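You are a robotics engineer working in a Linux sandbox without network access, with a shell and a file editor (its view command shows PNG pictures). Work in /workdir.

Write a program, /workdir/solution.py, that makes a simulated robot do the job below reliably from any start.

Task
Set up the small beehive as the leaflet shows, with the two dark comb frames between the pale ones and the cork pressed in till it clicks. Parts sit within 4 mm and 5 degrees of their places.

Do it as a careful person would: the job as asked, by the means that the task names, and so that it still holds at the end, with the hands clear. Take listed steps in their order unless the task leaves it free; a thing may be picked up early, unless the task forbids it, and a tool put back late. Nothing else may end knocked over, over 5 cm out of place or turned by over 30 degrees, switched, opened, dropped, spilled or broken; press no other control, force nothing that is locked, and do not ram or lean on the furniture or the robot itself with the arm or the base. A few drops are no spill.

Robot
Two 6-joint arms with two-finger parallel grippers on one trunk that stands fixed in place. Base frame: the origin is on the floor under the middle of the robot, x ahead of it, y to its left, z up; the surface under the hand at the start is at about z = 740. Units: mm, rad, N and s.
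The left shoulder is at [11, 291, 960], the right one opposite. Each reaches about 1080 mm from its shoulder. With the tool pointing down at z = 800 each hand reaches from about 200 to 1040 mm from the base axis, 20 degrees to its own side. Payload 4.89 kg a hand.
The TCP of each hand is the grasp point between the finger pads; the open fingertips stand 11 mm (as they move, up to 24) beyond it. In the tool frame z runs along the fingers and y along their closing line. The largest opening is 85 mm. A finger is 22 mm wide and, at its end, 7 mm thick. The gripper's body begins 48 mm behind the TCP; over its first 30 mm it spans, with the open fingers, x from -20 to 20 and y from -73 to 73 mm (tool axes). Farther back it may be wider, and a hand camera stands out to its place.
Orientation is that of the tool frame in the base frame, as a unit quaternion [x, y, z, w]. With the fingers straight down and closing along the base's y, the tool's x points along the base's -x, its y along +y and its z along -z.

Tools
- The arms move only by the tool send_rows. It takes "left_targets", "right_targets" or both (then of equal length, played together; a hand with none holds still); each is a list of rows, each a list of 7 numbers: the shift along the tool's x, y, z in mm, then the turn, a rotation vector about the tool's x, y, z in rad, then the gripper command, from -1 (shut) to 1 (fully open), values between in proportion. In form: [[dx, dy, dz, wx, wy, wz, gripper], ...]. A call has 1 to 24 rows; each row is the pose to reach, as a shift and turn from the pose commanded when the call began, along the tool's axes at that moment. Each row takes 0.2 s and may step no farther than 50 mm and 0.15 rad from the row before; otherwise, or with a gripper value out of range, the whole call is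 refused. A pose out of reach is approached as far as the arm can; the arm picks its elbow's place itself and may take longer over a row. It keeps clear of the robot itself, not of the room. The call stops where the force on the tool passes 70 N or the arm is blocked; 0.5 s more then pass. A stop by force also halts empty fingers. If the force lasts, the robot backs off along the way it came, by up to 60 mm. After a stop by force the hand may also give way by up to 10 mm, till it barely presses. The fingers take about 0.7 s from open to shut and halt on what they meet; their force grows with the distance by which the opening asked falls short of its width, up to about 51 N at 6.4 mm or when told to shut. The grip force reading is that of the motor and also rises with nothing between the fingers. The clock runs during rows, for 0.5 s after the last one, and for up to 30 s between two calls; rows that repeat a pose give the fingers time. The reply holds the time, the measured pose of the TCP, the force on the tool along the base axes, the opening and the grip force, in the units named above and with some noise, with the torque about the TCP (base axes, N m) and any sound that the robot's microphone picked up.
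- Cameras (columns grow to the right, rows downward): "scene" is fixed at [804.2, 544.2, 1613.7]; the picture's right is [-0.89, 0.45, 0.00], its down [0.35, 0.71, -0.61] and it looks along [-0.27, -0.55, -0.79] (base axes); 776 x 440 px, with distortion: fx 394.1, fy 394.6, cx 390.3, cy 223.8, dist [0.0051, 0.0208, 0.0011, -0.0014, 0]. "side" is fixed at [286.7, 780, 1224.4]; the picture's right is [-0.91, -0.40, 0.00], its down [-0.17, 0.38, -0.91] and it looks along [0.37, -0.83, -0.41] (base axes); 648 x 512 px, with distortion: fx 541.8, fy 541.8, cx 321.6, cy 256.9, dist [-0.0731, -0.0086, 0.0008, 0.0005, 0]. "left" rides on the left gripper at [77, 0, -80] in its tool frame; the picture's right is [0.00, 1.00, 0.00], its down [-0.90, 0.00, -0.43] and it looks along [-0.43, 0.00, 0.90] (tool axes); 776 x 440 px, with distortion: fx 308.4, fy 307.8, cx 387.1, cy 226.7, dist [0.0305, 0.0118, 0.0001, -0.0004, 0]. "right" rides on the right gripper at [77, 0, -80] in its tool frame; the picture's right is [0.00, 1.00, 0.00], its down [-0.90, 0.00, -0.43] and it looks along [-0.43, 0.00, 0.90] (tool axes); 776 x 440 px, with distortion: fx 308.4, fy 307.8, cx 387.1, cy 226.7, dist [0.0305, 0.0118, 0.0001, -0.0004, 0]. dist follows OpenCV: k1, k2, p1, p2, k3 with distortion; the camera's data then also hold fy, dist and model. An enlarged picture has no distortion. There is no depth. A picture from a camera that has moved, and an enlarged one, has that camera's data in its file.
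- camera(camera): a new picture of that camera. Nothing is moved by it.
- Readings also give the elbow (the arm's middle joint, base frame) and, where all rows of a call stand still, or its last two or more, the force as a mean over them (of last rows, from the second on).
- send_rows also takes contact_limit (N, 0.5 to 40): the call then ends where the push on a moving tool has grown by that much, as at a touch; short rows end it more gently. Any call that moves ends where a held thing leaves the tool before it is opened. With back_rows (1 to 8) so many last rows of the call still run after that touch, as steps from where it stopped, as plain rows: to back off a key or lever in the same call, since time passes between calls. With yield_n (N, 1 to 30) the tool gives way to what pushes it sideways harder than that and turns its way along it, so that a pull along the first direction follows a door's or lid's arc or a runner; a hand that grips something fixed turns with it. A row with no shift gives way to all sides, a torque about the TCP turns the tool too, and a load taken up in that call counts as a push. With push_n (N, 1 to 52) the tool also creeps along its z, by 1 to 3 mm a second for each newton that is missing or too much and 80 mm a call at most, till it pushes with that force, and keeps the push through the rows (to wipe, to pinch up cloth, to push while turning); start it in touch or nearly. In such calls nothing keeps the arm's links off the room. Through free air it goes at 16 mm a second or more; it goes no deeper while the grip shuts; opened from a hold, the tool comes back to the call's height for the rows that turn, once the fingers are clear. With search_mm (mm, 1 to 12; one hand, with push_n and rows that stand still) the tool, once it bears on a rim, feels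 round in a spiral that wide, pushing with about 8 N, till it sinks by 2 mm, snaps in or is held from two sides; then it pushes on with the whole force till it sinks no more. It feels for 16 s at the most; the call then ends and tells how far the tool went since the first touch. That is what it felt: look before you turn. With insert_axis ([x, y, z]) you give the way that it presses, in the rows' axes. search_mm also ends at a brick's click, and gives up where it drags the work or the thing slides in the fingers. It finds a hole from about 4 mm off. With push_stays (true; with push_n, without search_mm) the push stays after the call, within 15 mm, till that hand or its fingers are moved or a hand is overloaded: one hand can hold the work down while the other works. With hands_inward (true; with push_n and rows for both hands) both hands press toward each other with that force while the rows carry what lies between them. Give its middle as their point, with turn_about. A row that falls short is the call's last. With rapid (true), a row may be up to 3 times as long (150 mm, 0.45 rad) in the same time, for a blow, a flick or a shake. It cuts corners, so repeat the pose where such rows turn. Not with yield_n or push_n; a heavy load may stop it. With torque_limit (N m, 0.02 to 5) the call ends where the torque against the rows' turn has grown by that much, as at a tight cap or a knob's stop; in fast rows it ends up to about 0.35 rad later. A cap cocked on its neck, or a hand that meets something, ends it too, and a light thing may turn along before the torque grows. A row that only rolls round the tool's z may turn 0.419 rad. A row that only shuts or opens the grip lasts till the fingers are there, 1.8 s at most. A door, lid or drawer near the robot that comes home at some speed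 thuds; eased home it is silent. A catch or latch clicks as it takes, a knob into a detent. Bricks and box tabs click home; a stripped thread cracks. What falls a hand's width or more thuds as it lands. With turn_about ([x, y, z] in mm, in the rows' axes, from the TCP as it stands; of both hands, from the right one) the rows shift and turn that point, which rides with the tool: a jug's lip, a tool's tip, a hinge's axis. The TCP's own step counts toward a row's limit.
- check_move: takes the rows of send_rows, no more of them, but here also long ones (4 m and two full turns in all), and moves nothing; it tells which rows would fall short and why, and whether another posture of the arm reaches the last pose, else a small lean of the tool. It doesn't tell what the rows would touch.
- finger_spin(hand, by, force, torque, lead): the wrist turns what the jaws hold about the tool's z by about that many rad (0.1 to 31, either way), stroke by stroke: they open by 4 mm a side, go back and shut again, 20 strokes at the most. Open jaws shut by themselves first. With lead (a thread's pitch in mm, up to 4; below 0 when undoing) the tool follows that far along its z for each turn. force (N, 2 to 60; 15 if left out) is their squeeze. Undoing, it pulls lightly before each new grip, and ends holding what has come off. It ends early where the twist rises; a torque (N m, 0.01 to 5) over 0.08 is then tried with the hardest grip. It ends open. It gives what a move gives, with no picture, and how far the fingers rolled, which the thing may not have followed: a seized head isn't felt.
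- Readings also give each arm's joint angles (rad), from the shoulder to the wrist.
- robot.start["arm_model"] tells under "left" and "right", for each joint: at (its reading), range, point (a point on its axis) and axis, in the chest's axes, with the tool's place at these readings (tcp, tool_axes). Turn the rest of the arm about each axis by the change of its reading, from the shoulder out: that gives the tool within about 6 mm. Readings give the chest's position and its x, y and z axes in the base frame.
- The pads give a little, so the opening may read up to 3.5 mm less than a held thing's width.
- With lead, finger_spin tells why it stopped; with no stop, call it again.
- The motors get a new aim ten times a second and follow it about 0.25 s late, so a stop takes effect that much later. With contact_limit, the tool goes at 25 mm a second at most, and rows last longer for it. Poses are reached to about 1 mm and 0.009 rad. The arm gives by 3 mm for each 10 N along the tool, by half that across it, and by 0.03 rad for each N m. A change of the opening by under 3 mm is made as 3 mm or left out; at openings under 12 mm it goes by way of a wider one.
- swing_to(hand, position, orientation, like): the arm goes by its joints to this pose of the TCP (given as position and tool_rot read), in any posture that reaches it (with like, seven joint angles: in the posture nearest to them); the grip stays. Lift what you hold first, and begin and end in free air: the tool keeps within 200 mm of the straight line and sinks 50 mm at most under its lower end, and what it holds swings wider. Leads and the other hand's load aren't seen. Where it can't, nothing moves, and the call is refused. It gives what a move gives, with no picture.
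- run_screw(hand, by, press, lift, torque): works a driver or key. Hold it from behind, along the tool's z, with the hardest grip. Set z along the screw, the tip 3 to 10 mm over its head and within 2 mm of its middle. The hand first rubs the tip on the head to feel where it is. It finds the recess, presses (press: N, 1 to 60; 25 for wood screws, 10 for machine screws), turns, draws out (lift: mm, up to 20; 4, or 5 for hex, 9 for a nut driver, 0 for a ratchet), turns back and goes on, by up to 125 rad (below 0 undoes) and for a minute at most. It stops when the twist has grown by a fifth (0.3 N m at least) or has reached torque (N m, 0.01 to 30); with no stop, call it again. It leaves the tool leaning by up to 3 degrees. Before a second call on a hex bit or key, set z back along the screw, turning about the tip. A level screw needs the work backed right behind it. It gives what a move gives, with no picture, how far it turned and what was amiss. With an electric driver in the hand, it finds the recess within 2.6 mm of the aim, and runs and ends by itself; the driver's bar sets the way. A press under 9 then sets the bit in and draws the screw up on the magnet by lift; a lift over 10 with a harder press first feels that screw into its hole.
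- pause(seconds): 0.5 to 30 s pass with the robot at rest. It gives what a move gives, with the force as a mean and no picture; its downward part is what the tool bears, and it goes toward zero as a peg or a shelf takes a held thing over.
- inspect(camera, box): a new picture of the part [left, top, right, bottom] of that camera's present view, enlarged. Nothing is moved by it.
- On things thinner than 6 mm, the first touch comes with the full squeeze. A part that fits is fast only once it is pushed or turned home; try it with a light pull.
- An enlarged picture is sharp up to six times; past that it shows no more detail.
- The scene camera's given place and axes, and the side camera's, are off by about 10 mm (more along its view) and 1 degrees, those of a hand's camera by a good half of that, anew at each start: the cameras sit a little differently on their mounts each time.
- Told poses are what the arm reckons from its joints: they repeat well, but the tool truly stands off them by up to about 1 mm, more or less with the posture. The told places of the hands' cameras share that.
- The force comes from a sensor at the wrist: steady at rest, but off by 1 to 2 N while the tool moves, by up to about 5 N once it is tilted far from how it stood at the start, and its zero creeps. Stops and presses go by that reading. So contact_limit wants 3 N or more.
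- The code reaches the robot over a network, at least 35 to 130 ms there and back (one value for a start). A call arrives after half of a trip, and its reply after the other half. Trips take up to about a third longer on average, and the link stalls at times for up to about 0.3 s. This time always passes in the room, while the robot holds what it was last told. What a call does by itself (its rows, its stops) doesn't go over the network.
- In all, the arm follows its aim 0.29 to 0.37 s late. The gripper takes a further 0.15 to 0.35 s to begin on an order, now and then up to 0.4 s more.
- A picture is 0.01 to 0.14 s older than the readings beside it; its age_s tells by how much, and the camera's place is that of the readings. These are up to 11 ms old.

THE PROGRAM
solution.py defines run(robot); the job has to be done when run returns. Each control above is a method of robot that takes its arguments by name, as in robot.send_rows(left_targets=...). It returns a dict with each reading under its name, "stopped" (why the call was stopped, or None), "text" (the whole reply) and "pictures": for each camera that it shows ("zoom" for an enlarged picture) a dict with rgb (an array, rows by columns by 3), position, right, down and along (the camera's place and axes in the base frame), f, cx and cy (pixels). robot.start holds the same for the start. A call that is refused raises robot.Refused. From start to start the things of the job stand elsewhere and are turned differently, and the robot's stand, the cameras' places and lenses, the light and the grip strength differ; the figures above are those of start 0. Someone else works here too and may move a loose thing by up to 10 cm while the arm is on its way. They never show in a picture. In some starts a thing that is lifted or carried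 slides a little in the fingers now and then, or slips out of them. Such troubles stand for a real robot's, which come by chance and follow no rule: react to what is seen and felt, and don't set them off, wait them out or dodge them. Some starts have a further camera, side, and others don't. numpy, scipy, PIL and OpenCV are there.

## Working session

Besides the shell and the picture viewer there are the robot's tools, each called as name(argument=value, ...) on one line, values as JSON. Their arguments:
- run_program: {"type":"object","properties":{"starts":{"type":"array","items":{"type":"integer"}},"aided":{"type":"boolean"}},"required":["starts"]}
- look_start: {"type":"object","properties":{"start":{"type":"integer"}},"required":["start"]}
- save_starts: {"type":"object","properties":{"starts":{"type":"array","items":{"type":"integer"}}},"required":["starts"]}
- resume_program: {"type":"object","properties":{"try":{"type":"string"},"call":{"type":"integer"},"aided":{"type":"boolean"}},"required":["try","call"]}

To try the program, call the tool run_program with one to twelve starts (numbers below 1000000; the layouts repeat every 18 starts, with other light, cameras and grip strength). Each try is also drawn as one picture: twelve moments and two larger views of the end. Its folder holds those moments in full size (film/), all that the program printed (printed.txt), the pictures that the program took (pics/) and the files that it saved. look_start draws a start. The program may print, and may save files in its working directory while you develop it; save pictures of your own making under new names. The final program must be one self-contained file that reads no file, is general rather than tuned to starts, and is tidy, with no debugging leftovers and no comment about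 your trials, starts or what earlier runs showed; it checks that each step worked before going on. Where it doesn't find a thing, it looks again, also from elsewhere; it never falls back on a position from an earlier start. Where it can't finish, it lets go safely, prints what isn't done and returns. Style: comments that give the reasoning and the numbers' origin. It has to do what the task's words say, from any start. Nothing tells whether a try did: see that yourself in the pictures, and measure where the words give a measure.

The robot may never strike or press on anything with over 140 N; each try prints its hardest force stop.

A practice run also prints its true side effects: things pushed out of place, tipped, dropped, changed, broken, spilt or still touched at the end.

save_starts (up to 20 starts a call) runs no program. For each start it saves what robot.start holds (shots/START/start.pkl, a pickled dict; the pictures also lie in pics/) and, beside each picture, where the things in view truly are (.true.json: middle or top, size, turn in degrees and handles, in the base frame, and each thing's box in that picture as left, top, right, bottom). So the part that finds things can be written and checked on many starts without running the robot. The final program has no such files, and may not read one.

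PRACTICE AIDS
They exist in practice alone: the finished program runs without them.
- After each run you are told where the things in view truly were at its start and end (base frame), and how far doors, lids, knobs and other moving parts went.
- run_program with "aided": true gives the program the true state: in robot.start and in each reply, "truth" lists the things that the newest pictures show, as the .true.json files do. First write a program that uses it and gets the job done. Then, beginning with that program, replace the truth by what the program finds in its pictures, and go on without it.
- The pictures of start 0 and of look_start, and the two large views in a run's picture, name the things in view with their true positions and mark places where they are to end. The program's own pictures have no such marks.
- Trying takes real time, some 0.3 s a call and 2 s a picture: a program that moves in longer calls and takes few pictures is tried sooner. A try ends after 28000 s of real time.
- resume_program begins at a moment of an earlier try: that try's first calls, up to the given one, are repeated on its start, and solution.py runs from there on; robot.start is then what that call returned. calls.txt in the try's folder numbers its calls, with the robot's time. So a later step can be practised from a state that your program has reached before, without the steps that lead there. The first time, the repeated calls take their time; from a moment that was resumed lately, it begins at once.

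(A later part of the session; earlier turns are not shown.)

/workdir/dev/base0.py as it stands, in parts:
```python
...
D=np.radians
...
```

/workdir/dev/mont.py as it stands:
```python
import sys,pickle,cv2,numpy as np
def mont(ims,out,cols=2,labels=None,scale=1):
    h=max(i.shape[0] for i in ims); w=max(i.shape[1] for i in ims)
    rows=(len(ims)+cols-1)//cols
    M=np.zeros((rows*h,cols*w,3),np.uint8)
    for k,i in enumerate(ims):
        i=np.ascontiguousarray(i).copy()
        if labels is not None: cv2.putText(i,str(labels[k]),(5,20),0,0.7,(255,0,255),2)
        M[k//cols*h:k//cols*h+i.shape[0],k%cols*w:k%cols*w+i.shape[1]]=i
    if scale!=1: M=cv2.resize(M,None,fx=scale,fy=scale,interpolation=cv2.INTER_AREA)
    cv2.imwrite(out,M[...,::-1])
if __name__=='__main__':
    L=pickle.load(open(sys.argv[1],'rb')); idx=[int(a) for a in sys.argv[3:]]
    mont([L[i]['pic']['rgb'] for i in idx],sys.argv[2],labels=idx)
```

View /workdir/pics/a.png

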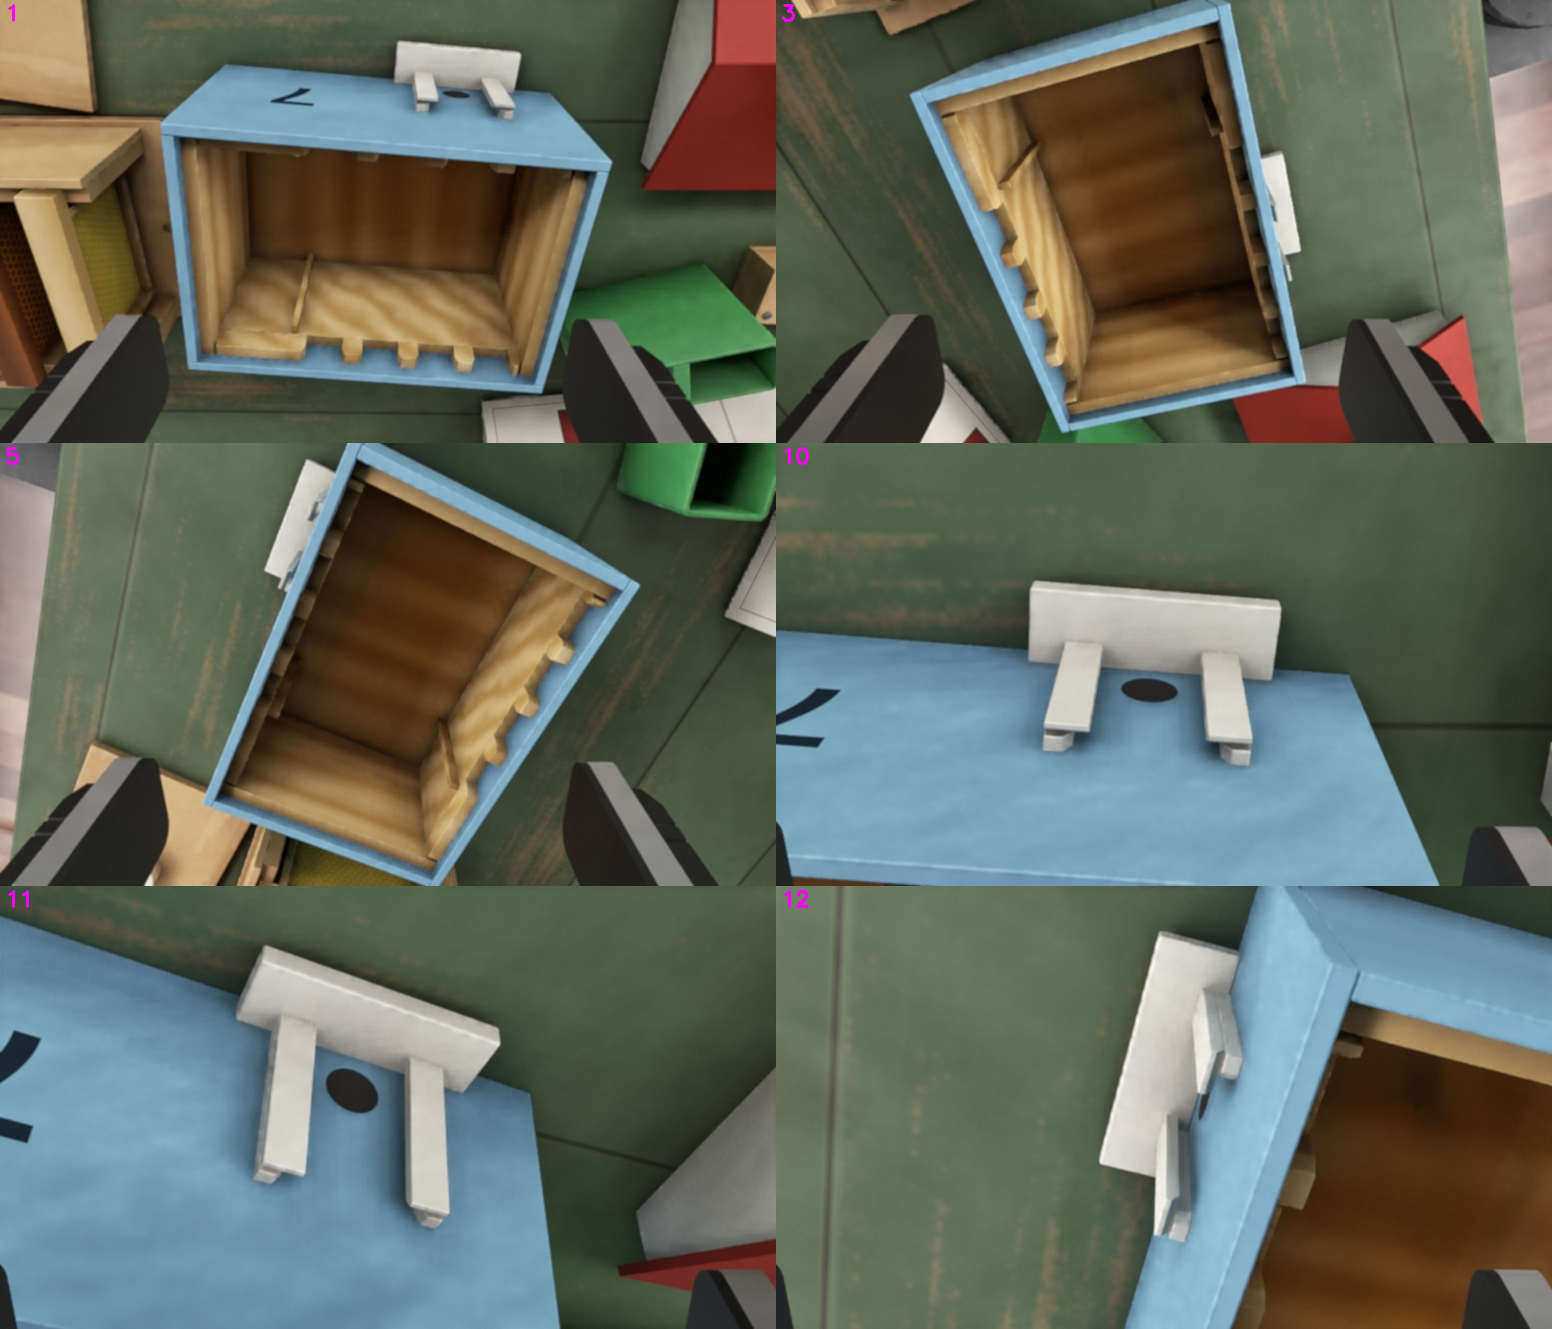

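View /workdir/pics/b.png

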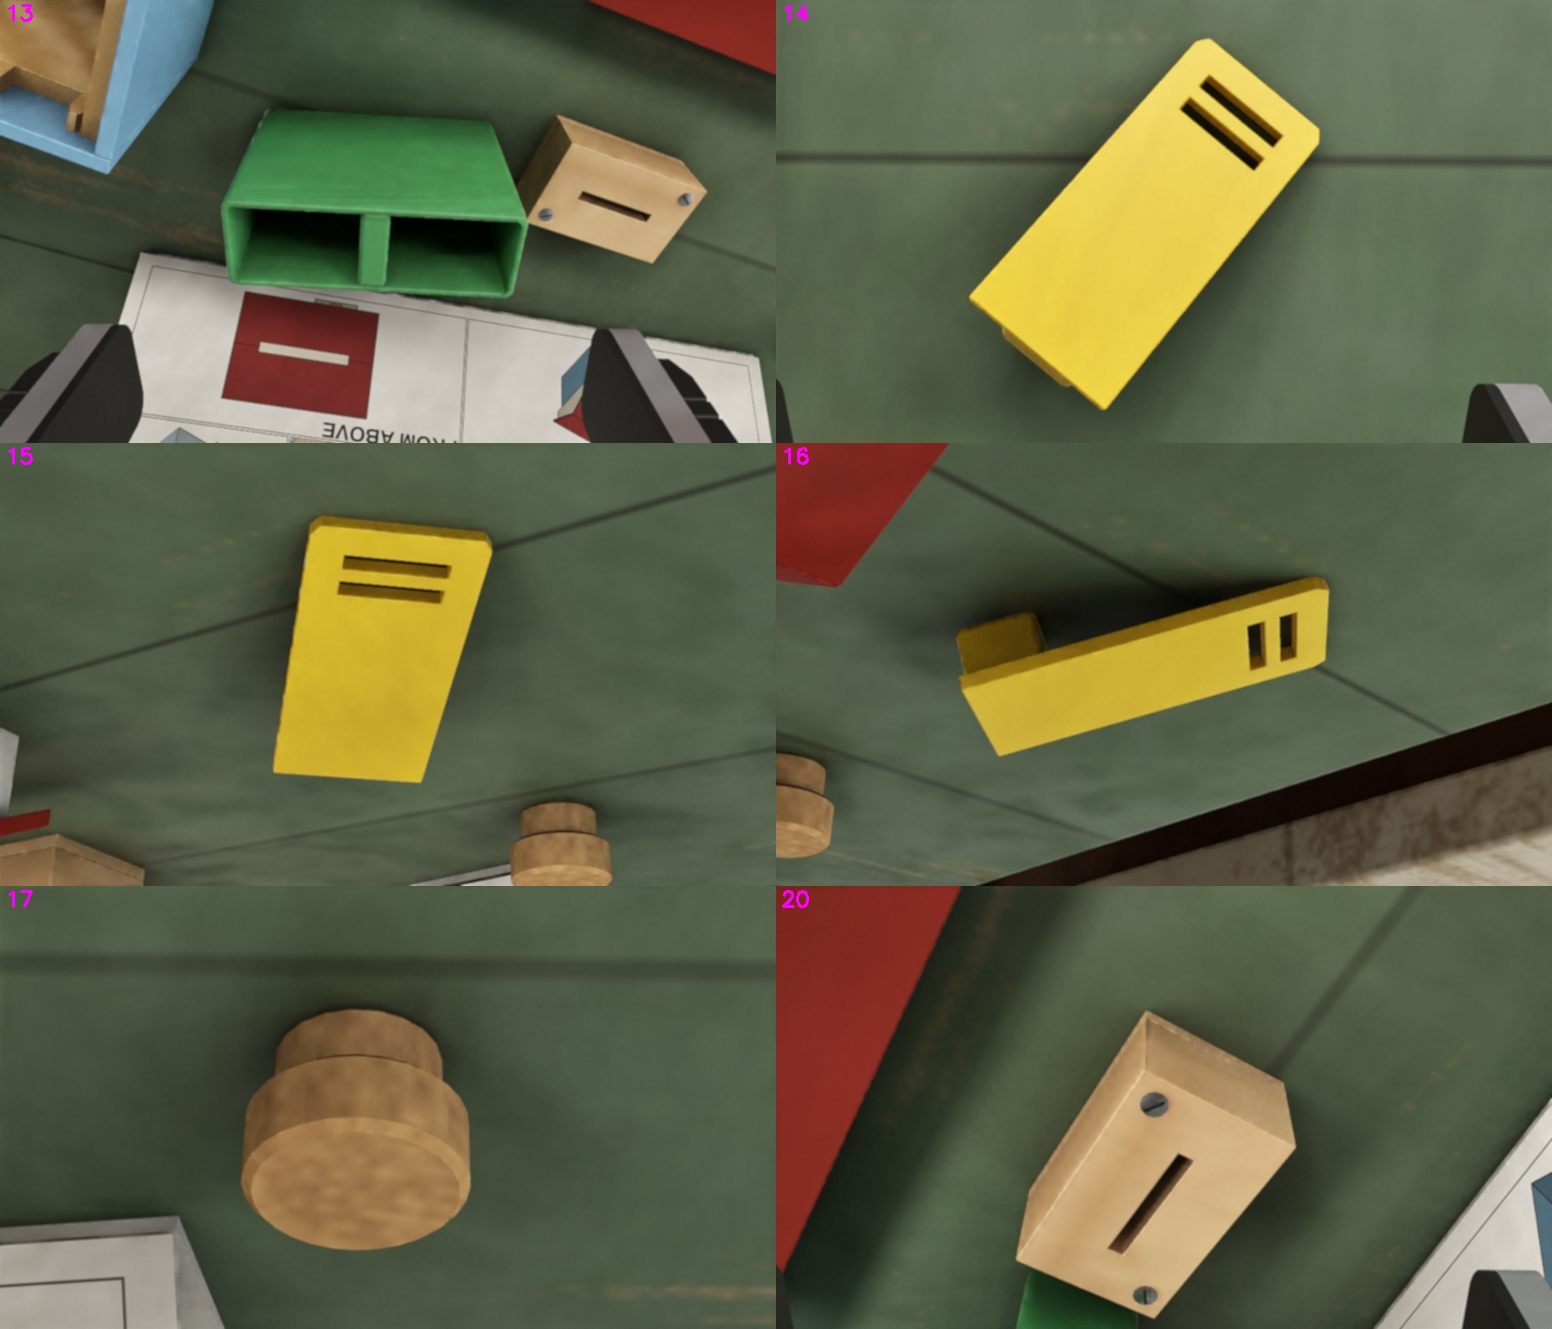

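```bash
cd /workdir; python3 dev/mont.py runs/004_start8/log.pkl pics/a.png 21 22 24 26 30 32
```

```text
(no output)
```

View /workdir/pics/a.png

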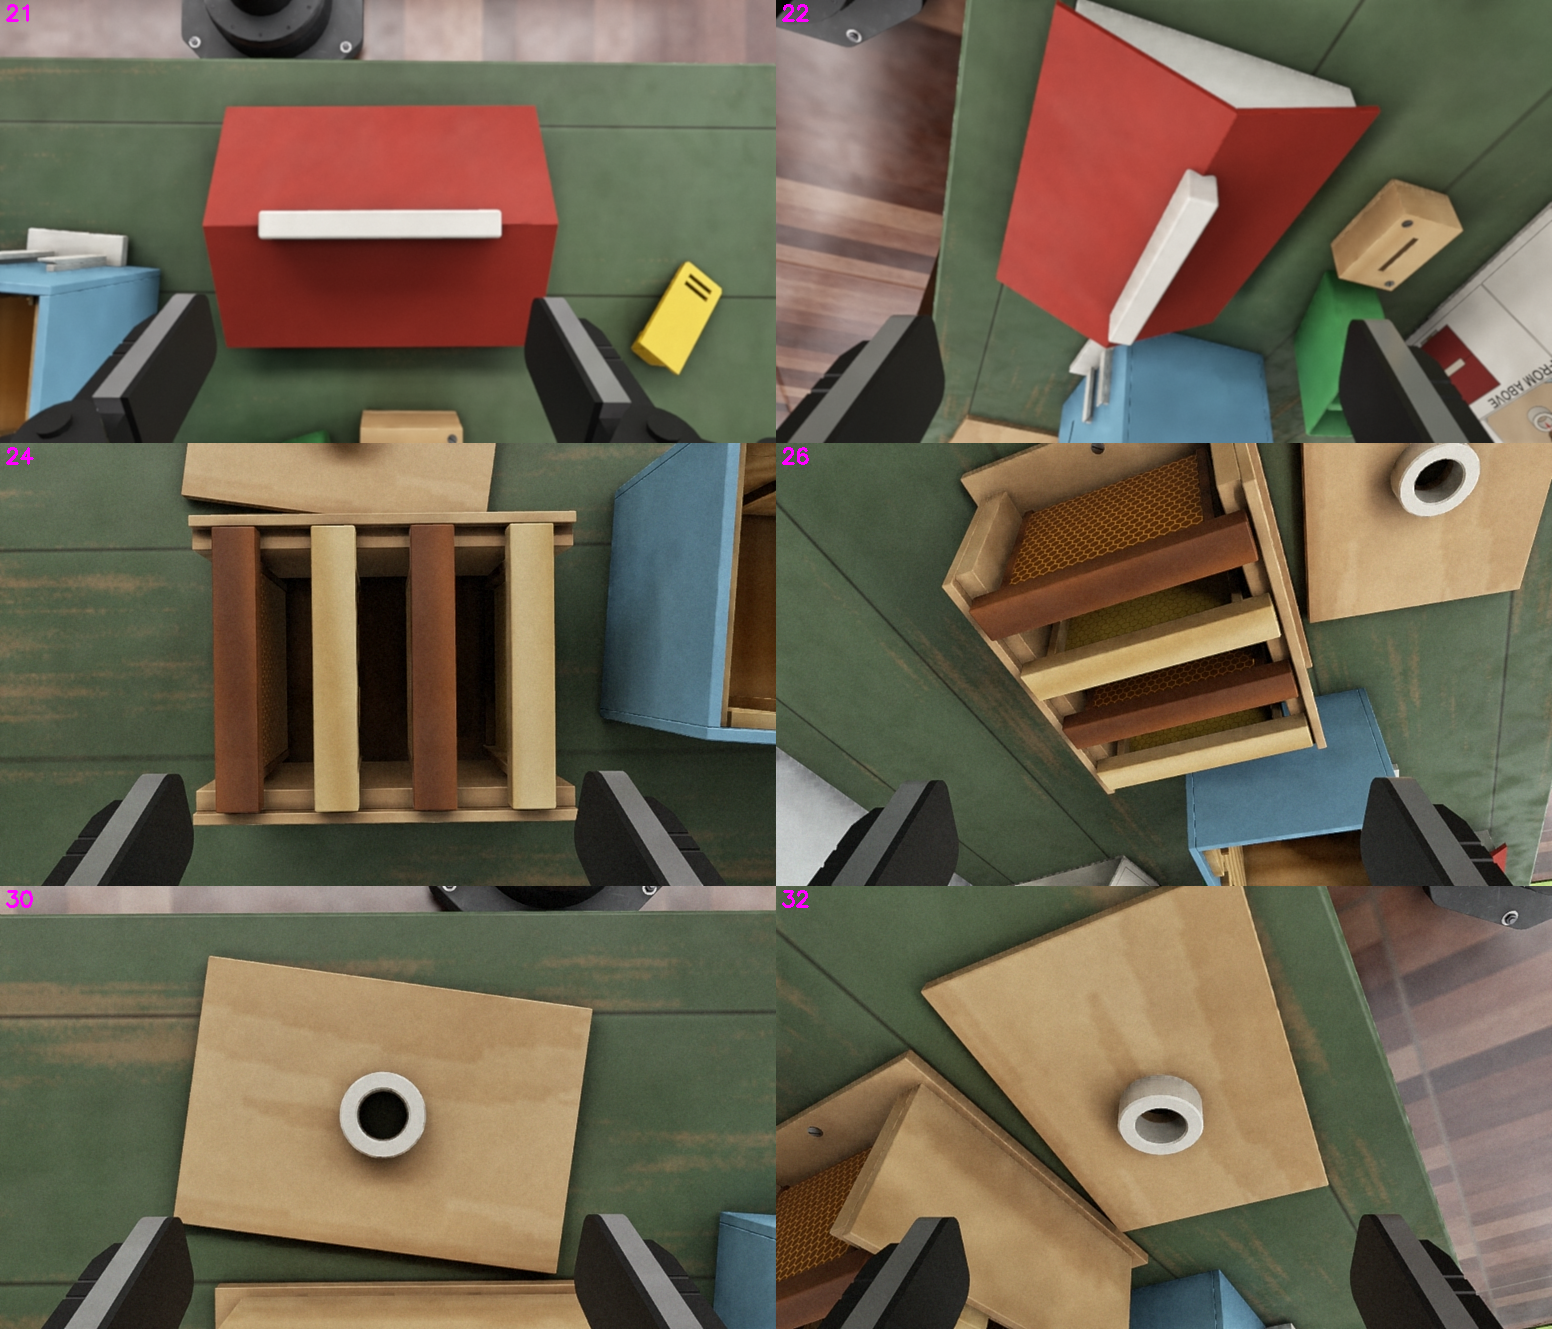

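```bash
cd /workdir; cat > /tmp/m.py <<'E'
import pickle,numpy as np,cv2
np.set_printoptions(precision=4,suppress=True,linewidth=200)
ims=[]
for s in range(18):
    st=pickle.load(open(f'shots/{s}/start.pkl','rb'))
    for h in ('left','right'):
        p=st['pictures'][h]; m=st['arm_model'][h]
        R=np.array(m['tool_axes']).T
        if s<4 or h=='left': print(s,h,R.T@(p['position']-np.array(st[h+'_position'])),R.T@p['along'],p['f'],p['cx'],p['cy'],p['rgb'].shape,p['dist'], m['point'][0])
        ims.append(cv2.resize(p['rgb'],(388,220),interpolation=cv2.INTER_AREA))
import sys; sys.path.insert(0,'dev')
from mont import mont
mont(ims[:24],'pics/a.png',cols=4)
print(list(st), list(st['pictures']['left']))
E
python3 /tmp/m.py
cat > dev/ba.py <<'E'
import pickle,numpy as np,cv2,sys
from scipy.optimize import least_squares
from scipy.spatial.transform import Rotation as Rot
np.set_printoptions(precision=3,suppress=True,linewidth=200)
L=pickle.load(open(sys.argv[1],'rb'))
def cam(p,d):
    R=np.array([p['right'],p['down'],p['along']]).T
    return p['position']+R@d[:3], R@Rot.from_rotvec(d[3:6]/300).as_matrix()
def rays(p,uv,d):
    c,R=cam(p,d); v=np.c_[(uv-[p['cx'],p['cy']])/p['f'],np.ones(len(uv))]@R.T
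    return c,v/np.linalg.norm(v,axis=1)[:,None]
sift=cv2.SIFT_create(3000,contrastThreshold=0.01)
out={}
for h in ('left','right'):
    V=[l['pic'] for l in L if l['hand']==h]
    F=[sift.detectAndCompute(cv2.cvtColor(p['rgb'],cv2.COLOR_RGB2GRAY),None) for p in V]
    M=[]
    for i in range(len(V)):
        for j in range(i):
            if np.linalg.norm(V[i]['position']-V[j]['position'])<30: continue
            m=[a for a,b in cv2.BFMatcher().knnMatch(F[i][1],F[j][1],k=2) if a.distance<0.7*b.distance]
            if len(m)<5: continue
            a=np.array([F[i][0][x.queryIdx].pt for x in m]); b=np.array([F[j][0][x.trainIdx].pt for x in m])
            M.append((i,j,a,b))
    def res(d,full=False):
        r=[];P=[]
        for i,j,a,b in M:
            c1,v1=rays(V[i],a,d);c2,v2=rays(V[j],b,d)
            n=np.cross(v1,v2); nn=np.linalg.norm(n,axis=1); r.append(n@(c2-c1)/nn)
            t=np.einsum('ij,ij->i',np.cross(c2-c1,v2),n)/nn**2; P.append(c1+v1*t[:,None])
        return (np.concatenate(r),np.concatenate(P)) if full else np.concatenate(r)
    r,P=res(np.zeros(6),True); ok=(abs(r)<20)&(P[:,2]>700)&(P[:,2]<1000)
    d=np.zeros(6)
    for sc in (5,2,1,.4):
        d=least_squares(lambda d:res(d)[ok],d,loss='cauchy',f_scale=sc).x
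    r,P=res(d,True); g=ok&(abs(r)<1)
    print(h,d,ok.sum(),g.sum(),np.median(abs(r[ok])), np.histogram(P[g,2],np.arange(733,748))[0])
    out[h]=d
pickle.dump(out,open(sys.argv[1].replace('log','mount'),'wb'))
E
python3 dev/ba.py runs/004_start8/log.pkl
```

```text
0 left [ 76.9318   0.1608 -79.2693] [-0.429  -0.001   0.9033] 308.4 387.1 226.7 (440, 776, 3) [ 0.0305  0.0118  0.0001 -0.0004  0.    ] [60.0, 420.0, 0.0]
0 right [ 77.2596  -0.5842 -80.9387] [-0.429  -0.0007  0.9033] 308.4 387.1 226.7 (440, 776, 3) [ 0.0305  0.0118  0.0001 -0.0004  0.    ] [60.0, -420.0, 0.0]
1 left [ 76.973   -0.0231 -79.5234] [-0.4312  0.0001  0.9023] 308.4 387.1 226.7 (440, 776, 3) [ 0.0305  0.0118  0.0001 -0.0004  0.    ] [60.0, 420.0, 0.0]
1 right [ 77.8193  -0.7093 -80.6767] [-0.4311 -0.      0.9022] 308.4 387.1 226.7 (440, 776, 3) [ 0.0305  0.0118  0.0001 -0.0004  0.    ] [60.0, -420.0, 0.0]
2 left [ 77.3764   0.075  -79.1234] [-0.4302  0.0005  0.9026] 308.4 387.1 226.7 (440, 776, 3) [ 0.0305  0.0118  0.0001 -0.0004  0.    ] [60.0, 420.0, 0.0]
2 right [ 77.3145  -0.7459 -80.5784] [-0.43    0.0009  0.9028] 308.4 387.1 226.7 (440, 776, 3) [ 0.0305  0.0118  0.0001 -0.0004  0.    ] [60.0, -420.0, 0.0]
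3 left [ 76.7763  -0.1158 -79.123 ] [-0.4304 -0.0003  0.9027] 308.4 387.1 226.7 (440, 776, 3) [ 0.0305  0.0118  0.0001 -0.0004  0.    ] [60.0, 420.0, 0.0]
3 right [ 77.5591  -0.8701 -80.6387] [-0.4302 -0.0006  0.9027] 308.4 387.1 226.7 (440, 776, 3) [ 0.0305  0.0118  0.0001 -0.0004  0.    ] [60.0, -420.0, 0.0]
4 left [ 77.0825   0.0109 -79.2233] [-0.4307  0.0001  0.9025] 308.4 387.1 226.7 (440, 776, 3) [ 0.0305  0.0118  0.0001 -0.0004  0.    ] [60.0, 420.0, 0.0]
5 left [ 76.8346  -0.2381 -79.1696] [-0.4312 -0.0002  0.9023] 308.4 387.1 226.7 (440, 776, 3) [ 0.0305  0.0118  0.0001 -0.0004  0.    ] [60.0, 420.0, 0.0]
6 left [ 76.8737  -0.2089 -79.1231] [-0.4304  0.0003  0.9027] 308.4 387.1 226.7 (440, 776, 3) [ 0.0305  0.0118  0.0001 -0.0004  0.    ] [60.0, 420.0, 0.0]
7 left [ 76.9498  -0.0726 -79.2466] [-0.4286 -0.0015  0.9035] 308.4 387.1 226.7 (440, 776, 3) [ 0.0305  0.0118  0.0001 -0.0004  0.    ] [60.0, 420.0, 0.0]
8 left [ 77.1366  -0.0388 -79.3618] [-0.4291  0.0005  0.9032] 308.4 387.1 226.7 (440, 776, 3) [ 0.0305  0.0118  0.0001 -0.0004  0.    ] [60.0, 420.0, 0.0]
9 left [ 76.9      0.1842 -79.2   ] [-0.4303 -0.0017  0.9027] 308.4 387.1 226.7 (440, 776, 3) [ 0.0305  0.0118  0.0001 -0.0004  0.    ] [60.0, 420.0, 0.0]
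10 left [ 77.0559  -0.1232 -79.4461] [-0.4306 -0.0012  0.9025] 308.4 387.1 226.7 (440, 776, 3) [ 0.0305  0.0118  0.0001 -0.0004  0.    ] [60.0, 420.0, 0.0]
11 left [ 77.0842  -0.0544 -79.0154] [-0.4316  0.0013  0.9021] 308.4 387.1 226.7 (440, 776, 3) [ 0.0305  0.0118  0.0001 -0.0004  0.    ] [60.0, 420.0, 0.0]
12 left [ 77.0236   0.1904 -79.0771] [-0.4314  0.0002  0.9022] 308.4 387.1 226.7 (440, 776, 3) [ 0.0305  0.0118  0.0001 -0.0004  0.    ] [60.0, 420.0, 0.0]
13 left [ 77.0226   0.1467 -79.3793] [-0.4296  0.0003  0.903 ] 308.4 387.1 226.7 (440, 776, 3) [ 0.0305  0.0118  0.0001 -0.0004  0.    ] [60.0, 420.0, 0.0]
14 left [ 76.9397  -0.0464 -79.4616] [-0.4322  0.0002  0.9018] 308.4 387.1 226.7 (440, 776, 3) [ 0.0305  0.0118  0.0001 -0.0004  0.    ] [60.0, 420.0, 0.0]
15 left [ 77.2397  -0.0687 -79.3614] [-0.4308  0.0001  0.9025] 308.4 387.1 226.7 (440, 776, 3) [ 0.0305  0.0118  0.0001 -0.0004  0.    ] [60.0, 420.0, 0.0]
16 left [ 76.5525   0.0145 -79.246 ] [-0.4307 -0.0008  0.9026] 308.4 387.1 226.7 (440, 776, 3) [ 0.0305  0.0118  0.0001 -0.0004  0.    ] [60.0, 420.0, 0.0]
17 left [ 77.0467  -0.4489 -79.2531] [-0.4307  0.0003  0.9025] 308.4 387.1 226.7 (440, 776, 3) [ 0.0305  0.0118  0.0001 -0.0004  0.    ] [60.0, 420.0, 0.0]
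['stopped', 'text', 'time', 'left_position', 'left_tool_rot', 'left_ft_force', 'left_ft_torque', 'left_gripper_width', 'left_grasp_force', 'left_joint angles', 'left_elbow', 'right_position', 'right_tool_rot', 'right_ft_force', 'right_ft_torque', 'right_gripper_width', 'right_grasp_force', 'right_joint angles', 'right_elbow', 'chest position', 'chest axes', 'pictures', 'arm_model'] ['position', 'right', 'down', 'along', 'f', 'cx', 'cy', 'fy', 'dist', 'model', 'age_s', 'rgb']
left [ 4.449  6.47  -3.455  2.359 -0.438 -2.974] 1044 677 0.5127936881038616 [  0   0   1   4   4  26 106 141  62  16   7   6   7   5]
right [ 0.766  3.07   1.738 -0.116  0.657  2.424] 540 260 1.0698974887642687 [ 1  4  3  3 11 19 25 22 11  8  7  2 17 10]
```

View /workdir/pics/a.png

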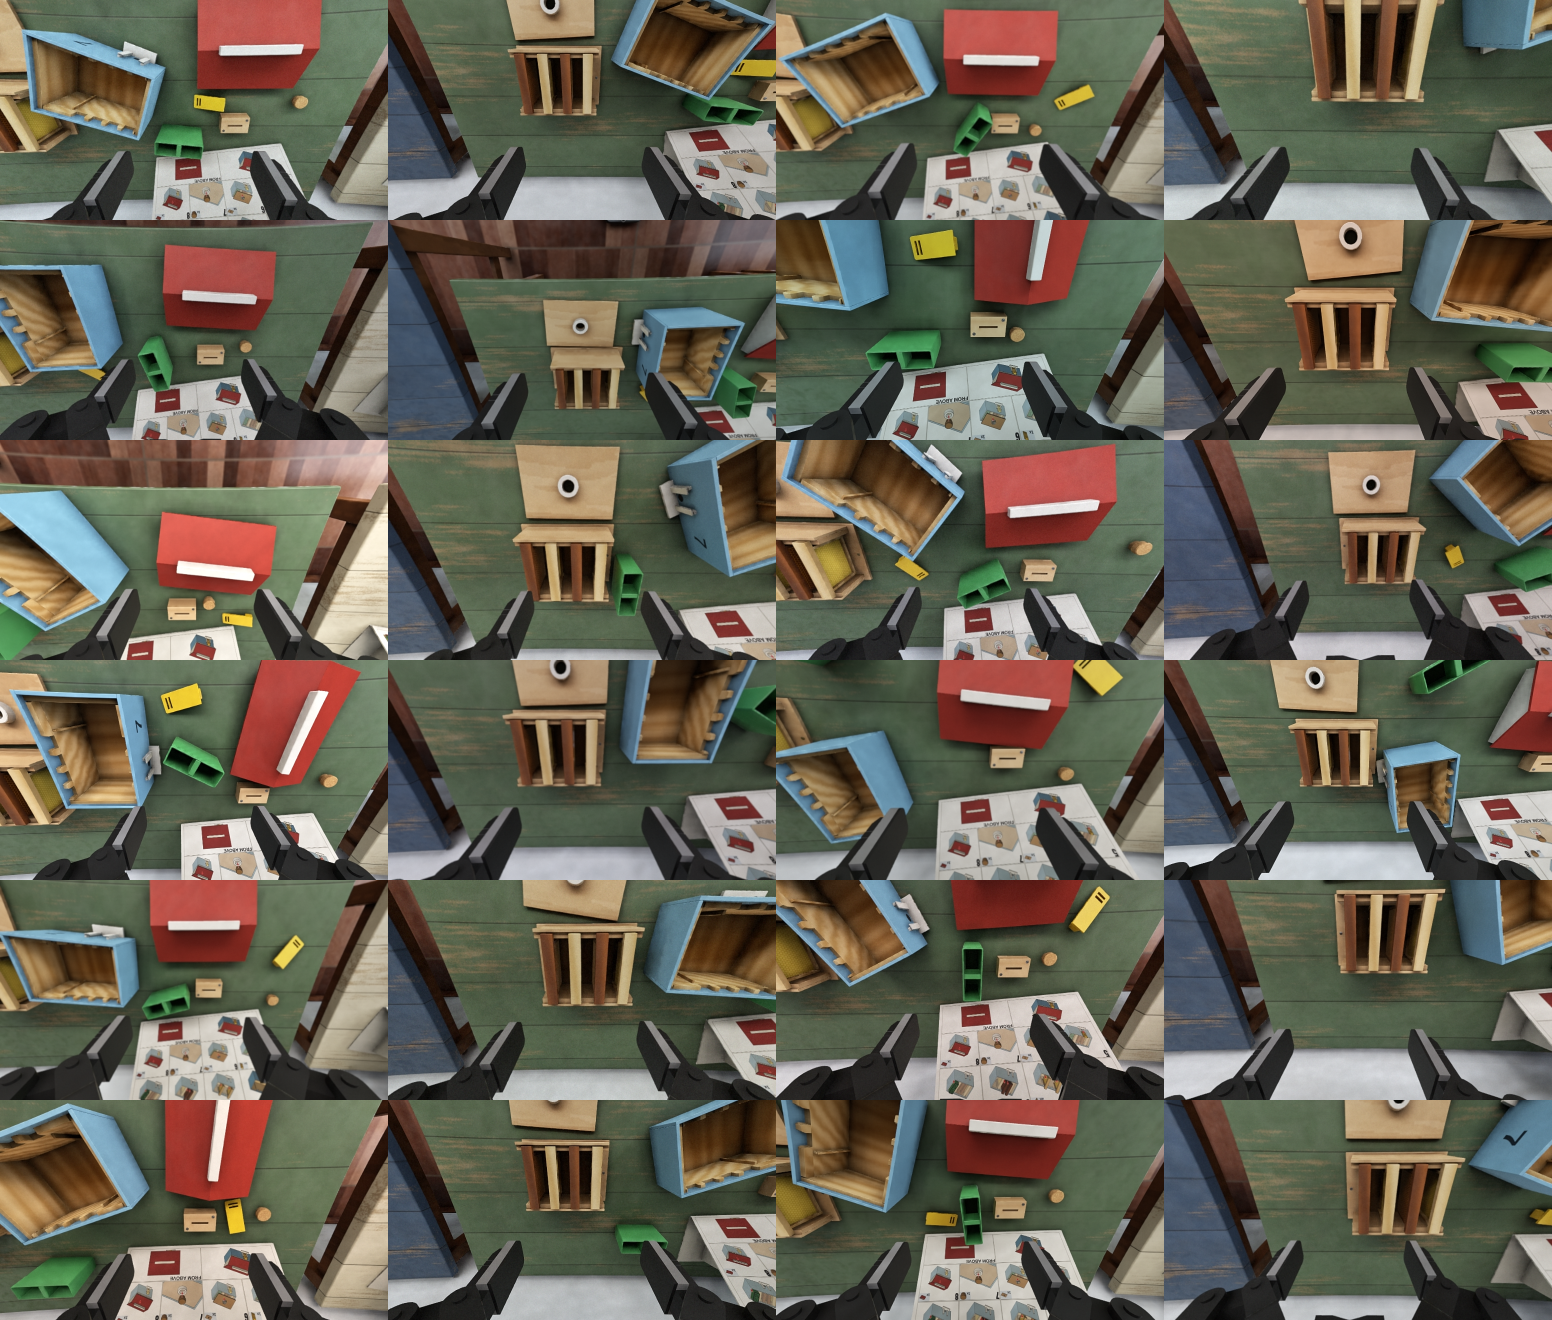

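```bash
cd /workdir; mkdir -p src; cat > src/10_geometry.py <<'E'
# ---------------------------------------------------------------------------
# Geometry. A pose is a 4 x 4 matrix; lengths are in mm, angles in rad.
# ---------------------------------------------------------------------------

DEG = np.pi / 180
UP = np.array([0.0, 0.0, 1.0])


def shift(x=0.0, y=0.0, z=0.0):
    pose = np.eye(4)
    pose[:3, 3] = x, y, z
    return pose


def turn(x=0.0, y=0.0, z=0.0):
    """The pose that turns by this rotation vector."""
    pose = np.eye(4)
    pose[:3, :3] = cv2.Rodrigues(np.array([x, y, z], float))[0]
    return pose


def rotvec(pose):
    return Rotation.from_matrix(pose[:3, :3]).as_rotvec()


def place(pose, points):
    return np.asarray(points, float) @ pose[:3, :3].T + pose[:3, 3]


def heading(pose):
    return np.arctan2(pose[1, 0], pose[0, 0])


def gap(a, b):
    """How far two poses lie apart: (mm, rad)."""
    between = inv(a) @ b
    return norm(between[:3, 3]), norm(rotvec(between))


class Solid:
    """A convex piece of one colour. Its edges are used for fitting only if it is `traced`."""

    def __init__(self, corners, colour=None, traced=True):
        self.corners = np.array(corners, float)
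        self.colour, self.traced = colour, traced and colour is not None
        hull = ConvexHull(self.corners)
        self.planes = np.unique(hull.equations.round(5), axis=0)
        self.edges = []
        for i, others in enumerate(hull.neighbors):
            for j in others[others > i]:
                normals = hull.equations[[i, j], :3]
                if normals[0] @ normals[1] < 0.9999:
                    ends = np.intersect1d(hull.simplices[i], hull.simplices[j])
                    self.edges.append((*self.corners[ends], *normals))

    def distance(self, points):
        """Signed distance: exact before a face, a little short before an edge."""
        return (points @ self.planes[:, :3].T + self.planes[:, 3]).max(-1)

    def hides(self, points, eye):
        """Which of the points lie behind this piece for the eye."""
        outside = points @ self.planes[:, :3].T + self.planes[:, 3] + 0.05
        rate = (eye - points) @ self.planes[:, :3].T
        crossing = -outside / np.where(abs(rate) < 1e-9, 1e-9, rate)
        enter = np.where(rate < 0, crossing, 0).max(1).clip(0)
        leave = np.where(rate >= 0, crossing, 1).min(1).clip(None, 1)
        return enter < leave


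def block(xs, ys, zs, colour=None, traced=True):
    """A cuboid; a single number stands for that half size about zero."""
    spans = [(-s, s) if np.isscalar(s) else s for s in (xs, ys, zs)]
    return Solid(list(product(*spans)), colour, traced)


def drum(radius, zs, colour=None, traced=True):
    angles = np.arange(32) * np.pi / 16
    return Solid([(radius * np.cos(a), radius * np.sin(a), z) for a in angles for z in zs],
                 colour, traced)


class Model:
    """A rigid thing made of convex pieces, with points spread along its edges.

    `decals` are thin pieces that stand for holes and openings when the thing is drawn.
    """

    def __init__(self, solids, spacing, decals=()):
        self.solids, self.decals = solids, list(decals)
        self.corners = np.vstack([s.corners for s in solids])
        self.middle = (self.corners.min(0) + self.corners.max(0)) / 2
        self.radius = norm(self.corners - self.middle, axis=1).max()
        rows, colours = [], []
        for solid in solids + self.decals:
            for a, b, n1, n2 in solid.edges if solid.traced else ():
                count = max(1, int(norm(b - a) / spacing))
                for t in (np.arange(count) + 0.5) / count:
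                    rows.append((a + t * (b - a), (b - a) / norm(b - a), n1, n2))
                    colours.append(solid.colour)
        rows = np.array(rows).reshape(-1, 4, 3)
        # Where another piece carries on flush with a face, there is no edge to be seen.
        points, n1, n2 = rows[:, 0], rows[:, 2], rows[:, 3]
        real = ((self.distance(points + 0.3 * n1 - 0.1 * n2) > 0)
                & (self.distance(points + 0.3 * n2 - 0.1 * n1) > 0))
        self.points, self.tangents, self.n1, self.n2 = rows[real].transpose(1, 0, 2)
        self.colours = np.array(colours)[real]

    def distance(self, points):
        return np.min([s.distance(points) for s in self.solids], axis=0)

    def hides(self, points, eye):
        return np.any([s.hides(points, eye) for s in self.solids], axis=0)

    def visible(self, eye):
        """(edge points in sight, which of them lie on the outline of their piece)."""
        front1 = np.einsum('ij,ij->i', self.n1, eye - self.points) > 0
        front2 = np.einsum('ij,ij->i', self.n2, eye - self.points) > 0
        outline = front1 != front2
        crease = front1 & front2 & (np.einsum('ij,ij->i', self.n1, self.n2) < 0.9)
        index = np.flatnonzero(outline | crease)
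        index = index[~self.hides(self.points[index], eye)]
        return index, outline[index]


E
cat > dev/lib0.py <<'E'
import numpy as np, cv2, pickle, sys
from itertools import product
from numpy.linalg import inv, norm
from scipy.spatial import ConvexHull
from scipy.spatial.transform import Rotation
from scipy.optimize import least_squares
np.set_printoptions(precision=2,suppress=True,linewidth=200)
exec(open('/workdir/src/10_geometry.py').read())
from mont import mont
class V:
    def __init__(s,p,d):
        s.p=p; s.rgb=p['rgb']; s.f=p['f']; s.c=np.array([p['cx'],p['cy']])
        s.told=np.eye(4); s.told[:3,:3]=np.array([p['right'],p['down'],p['along']]).T; s.told[:3,3]=p['position']
        s.set(d)
        s.lab=cv2.GaussianBlur(cv2.cvtColor(s.rgb.astype(np.float32)/255,cv2.COLOR_RGB2Lab),(0,0),0.8)
    def set(s,d): s.T=s.told@shift(*d[:3])@turn(*(d[3:6]/300))
    def proj(s,P):
        q=place(inv(s.T),P); return q[...,:2]/q[...,2:]*s.f+s.c
    def ray(s,uv):
        v=s.T[:3,:3]@np.r_[(np.array(uv,float)-s.c)/s.f,1]; return s.T[:3,3],v/norm(v)
    def onplane(s,uv,T,axis,val):
        c,v=s.ray(uv); c=place(inv(T),c); v=T[:3,:3].T@v
        return c+v*(val-c[axis])/v[axis]
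def tri(obs,T=np.eye(4)):
    A=np.zeros((3,3));b=np.zeros(3)
    for v,uv in obs:
        c,d=v.ray(uv); M=np.eye(3)-np.outer(d,d); A+=M; b+=M@c
    P=np.linalg.solve(A,b)
    return place(inv(T),P),[round(norm(v.proj(P)-uv),1) for v,uv in obs]
def rect(v,T,axis,val,ra,rb,s=4,grid=10):
    ax=[i for i in range(3) if i!=axis]
    A,Bb=np.meshgrid(np.arange(ra[0],ra[1],1/s),np.arange(rb[1],rb[0],-1/s))
    P=np.zeros(A.shape+(3,)); P[...,ax[0]]=A; P[...,ax[1]]=Bb; P[...,axis]=val
    uv=v.proj(place(T,P)).astype(np.float32)
    im=cv2.remap(v.rgb,uv[...,0],uv[...,1],cv2.INTER_CUBIC); o=im.copy()
    for a in range(int(np.ceil(ra[0]/grid))*grid,ra[1],grid):
        x=int((a-ra[0])*s); cv2.line(o,(x,0),(x,9999),(255,255,255),1)
        if a%(2*grid)==0: cv2.putText(im,str(a),(x-8,10),0,0.38,(255,0,255),1)
    for b in range(int(np.ceil(rb[0]/grid))*grid,rb[1],grid):
        y=int((rb[1]-b)*s); cv2.line(o,(0,y),(9999,y),(255,255,255),1); cv2.putText(im,str(b),(0,y+3),0,0.38,(255,0,255),1)
    return cv2.addWeighted(im,.8,o,.2,0)
def match(v,P,Tn,rng):
    uv=v.proj(P); t=v.proj(P+Tn*.5)-uv; t/=norm(t,axis=1)[:,None]+1e-9; n=np.c_[-t[:,1],t[:,0]]
    s=np.arange(-rng-1,rng+1.01,.5)
    prof=0
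    for k in (-2,-1,0,1,2):
        q=(uv[:,None]+s[None,:,None]*n[:,None]+k*t[:,None]).astype(np.float32)
        prof=prof+cv2.remap(v.lab,q[...,0],q[...,1],cv2.INTER_LINEAR,borderMode=cv2.BORDER_REPLICATE)/5
    g=norm(prof[:,2:]-prof[:,:-2],axis=2); s=s[1:-1]
    pk=(g[:,1:-1]>g[:,:-2])&(g[:,1:-1]>=g[:,2:])
    k=np.argmax(g[:,1:-1]*pk*np.exp(-(s[1:-1]/rng)**2),1)+1; i=np.arange(len(k))
    a,b,c=g[i,k-1],g[i,k],g[i,k+1]
    off=s[k]+.25*(a-c)/np.minimum(a-2*b+c,-1e-6)
    ok=pk[i,k-1]&(b>2.0)&(uv>4).all(1)&(uv<[771,437]).all(1)
    return uv+off[:,None]*n,n,ok,b
def draw(v,items,scale=1):
    im=cv2.resize(v.rgb,None,fx=scale,fy=scale,interpolation=cv2.INTER_CUBIC)
    for m,T in items:
        idx,_=m.visible(place(inv(T),v.T[:3,3]))
        for u in (v.proj(place(T,m.points[idx]))+.5)*scale-.5:
            if abs(u).max()<5000: cv2.circle(im,(int(round(u[0])),int(round(u[1]))),1 if scale>1 else 0,(255,0,255),-1)
    return im
E
cat > /tmp/m.py <<'E'
import sys; sys.path.insert(0,'dev')
from lib0 import *
L=pickle.load(open('runs/004_start8/log.pkl','rb')); Mo=pickle.load(open('runs/004_start8/mount.pkl','rb'))
Vs=[V(l['pic'],Mo[l['hand']]) for l in L]
for l,v in list(zip(L,Vs))[::3]:
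    print(l['hand'],l['pose'][1].T@(v.told[:3,3]-l['pose'][0]))
o=443
for obs in [[(1,(162,127)),(3,(1226-776,3)),],[(1,(611,162)),(3,(1304-776,381))],[(1,(541,392)),(3,(1067-776,432)),(5,(639,585-o))],[(1,(189,368)),(3,(910-776,95))],[(1,(162,127)),(5,(205,803-o))]]:
    print(tri([(Vs[i],np.array(u)) for i,u in obs]))
E
python3 /tmp/m.py
```

```text
left [ 76.73   0.01 -78.99]
left [ 76.88   0.15 -79.26]
left [ 76.69  -0.07 -79.23]
left [ 77.06   0.3  -79.19]
left [ 77.01   0.17 -79.24]
left [ 77.4   -0.09 -79.22]
left [ 76.83  -0.01 -79.12]
left [ 77.18  -0.11 -78.94]
right [ 77.12  -0.64 -80.84]
right [ 77.48  -1.16 -80.92]
right [ 77.86  -0.71 -80.83]
right [ 77.54  -0.72 -80.86]
(array([ 589.59, -127.43,  863.18]), [np.float64(1.6), np.float64(1.7)])
(array([605.65,  93.22, 863.12]), [np.float64(0.0), np.float64(0.0)])
(array([759.34,  81.1 , 865.74]), [np.float64(1.4), np.float64(2.2), np.float64(2.5)])
(array([ 744.82, -139.26,  863.5 ]), [np.float64(0.0), np.float64(0.1)])
(array([ 589.59, -126.34,  863.92]), [np.float64(0.8), np.float64(0.6)])
```

```bash
cd /workdir; cat > dev/meas1.py <<'E'
import sys; sys.path.insert(0,'dev')
from lib0 import *
L=pickle.load(open('runs/004_start8/log.pkl','rb')); Mo=pickle.load(open('runs/004_start8/mount.pkl','rb'))
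Vs=[V(l['pic'],Mo[l['hand']]) for l in L]
def boxm(a,b,t,h=124):
    return Model([block(a,(-b,-b+t),(0,h),'blue'),block(a,(b-t,b),(0,h),'blue'),block((-a,-a+t),b-t,(0,h),'blue'),block((a-t,a),b-t,(0,h),'blue'),block(a-t,b-t,(0,h-12))],6)
x=np.r_[Mo['left'],Mo['right'],675,-23,-94,111,78,6,124,740]
use=[1,3,5,7,9,10,11,12,13,21,22,24,26]
def remap(P,x0,x):
    a0,b0,t0,h0=x0[15:19];a,b,t,h=x[15:19]
    return np.c_[np.interp(P[:,0],[-a0,-a0+t0,a0-t0,a0],[-a,-a+t,a-t,a]),np.interp(P[:,1],[-b0,-b0+t0,b0-t0,b0],[-b,-b+t,b-t,b]),P[:,2]*h/h0]
pose=lambda x:shift(x[12],x[13],x[19])@turn(z=x[14]*DEG)
for rng in (5,4,3,2,2):
    m=boxm(*x[15:19]); T=pose(x); D=[]
    for i in use:
        v=Vs[i]; v.set(x[:6] if L[i]['hand']=='left' else x[6:12])
        idx,o=m.visible(place(inv(T),v.T[:3,3]))
        q,n,ok,g=match(v,place(T,m.points[idx]),m.tangents[idx]@T[:3,:3].T,rng)
        ok&=g>4
        D.append((i,m.points[idx][ok],q[ok],n[ok]))
    x0=x.copy()
    def res(x,split=False):
        r=[]
        for i,P,q,n in D:
            v=Vs[i]; v.set(x[:6] if L[i]['hand']=='left' else x[6:12])
            r.append(((v.proj(place(pose(x),remap(P,x0,x)))-q)*n).sum(1))
        return r if split else np.r_[np.concatenate(r),(x[6:12]-Mo['right'])*.1,(x[19]-740)*3]
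    x=least_squares(res,x,loss='cauchy',f_scale=.5).x
    print(x,np.array([np.median(abs(r)) for r in res(x,True)]))
pickle.dump(x,open('/tmp/x.pkl','wb'))
T=pose(x)
a=rect(Vs[1],T,1,x[16]-16,(-115,115),(70,130),6,5)
b=rect(Vs[9],T,1,-x[16]+16,(-115,115),(70,130),6,5)
c=rect(Vs[1],T,2,116,(-115,115),(50,85),6,5)
cv2.imwrite('pics/a.png',np.vstack([a,b,c])[...,::-1])
E
python3 dev/meas1.py
```

```text
[  4.37   6.03  -3.     2.16  -0.27  -2.87   1.22   0.38   0.65  -2.54   0.73   3.02 674.9  -22.96 -94.44 111.1   79.     6.09 123.2  740.18] [0.27 0.18 0.32 0.3  0.21 1.67 1.18 0.43 0.25 0.84 0.39 0.23 0.62]
[  4.35   6.05  -3.06   2.15  -0.25  -2.86   1.41   0.37   0.36  -2.59   0.58   2.9  674.89 -22.96 -94.44 111.09  79.     6.08 123.21 740.24] [0.28 0.18 0.32 0.32 0.21 1.62 0.73 0.37 0.23 0.29 0.41 0.22 0.33]
[  4.34   6.06  -3.05   2.17  -0.24  -2.86   1.46   0.4    0.33  -2.64   0.53   2.76 674.89 -22.96 -94.44 111.09  79.     6.08 123.19 740.24] [0.26 0.17 0.32 0.31 0.21 1.55 0.75 0.32 0.22 0.24 0.4  0.23 0.25]
[  4.31   6.08  -3.07   2.19  -0.22  -2.83   1.5    0.42   0.33  -2.63   0.5    2.75 674.89 -22.96 -94.44 111.1   79.02   6.09 123.18 740.24] [0.25 0.17 0.31 0.3  0.2  0.33 0.79 0.25 0.21 0.19 0.4  0.23 0.22]
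[  4.32   6.09  -3.06   2.2   -0.22  -2.83   1.46   0.43   0.33  -2.62   0.52   2.74 674.89 -22.96 -94.45 111.1   79.02   6.09 123.17 740.24] [0.24 0.17 0.31 0.32 0.21 0.36 0.79 0.25 0.21 0.22 0.38 0.23 0.22]
```

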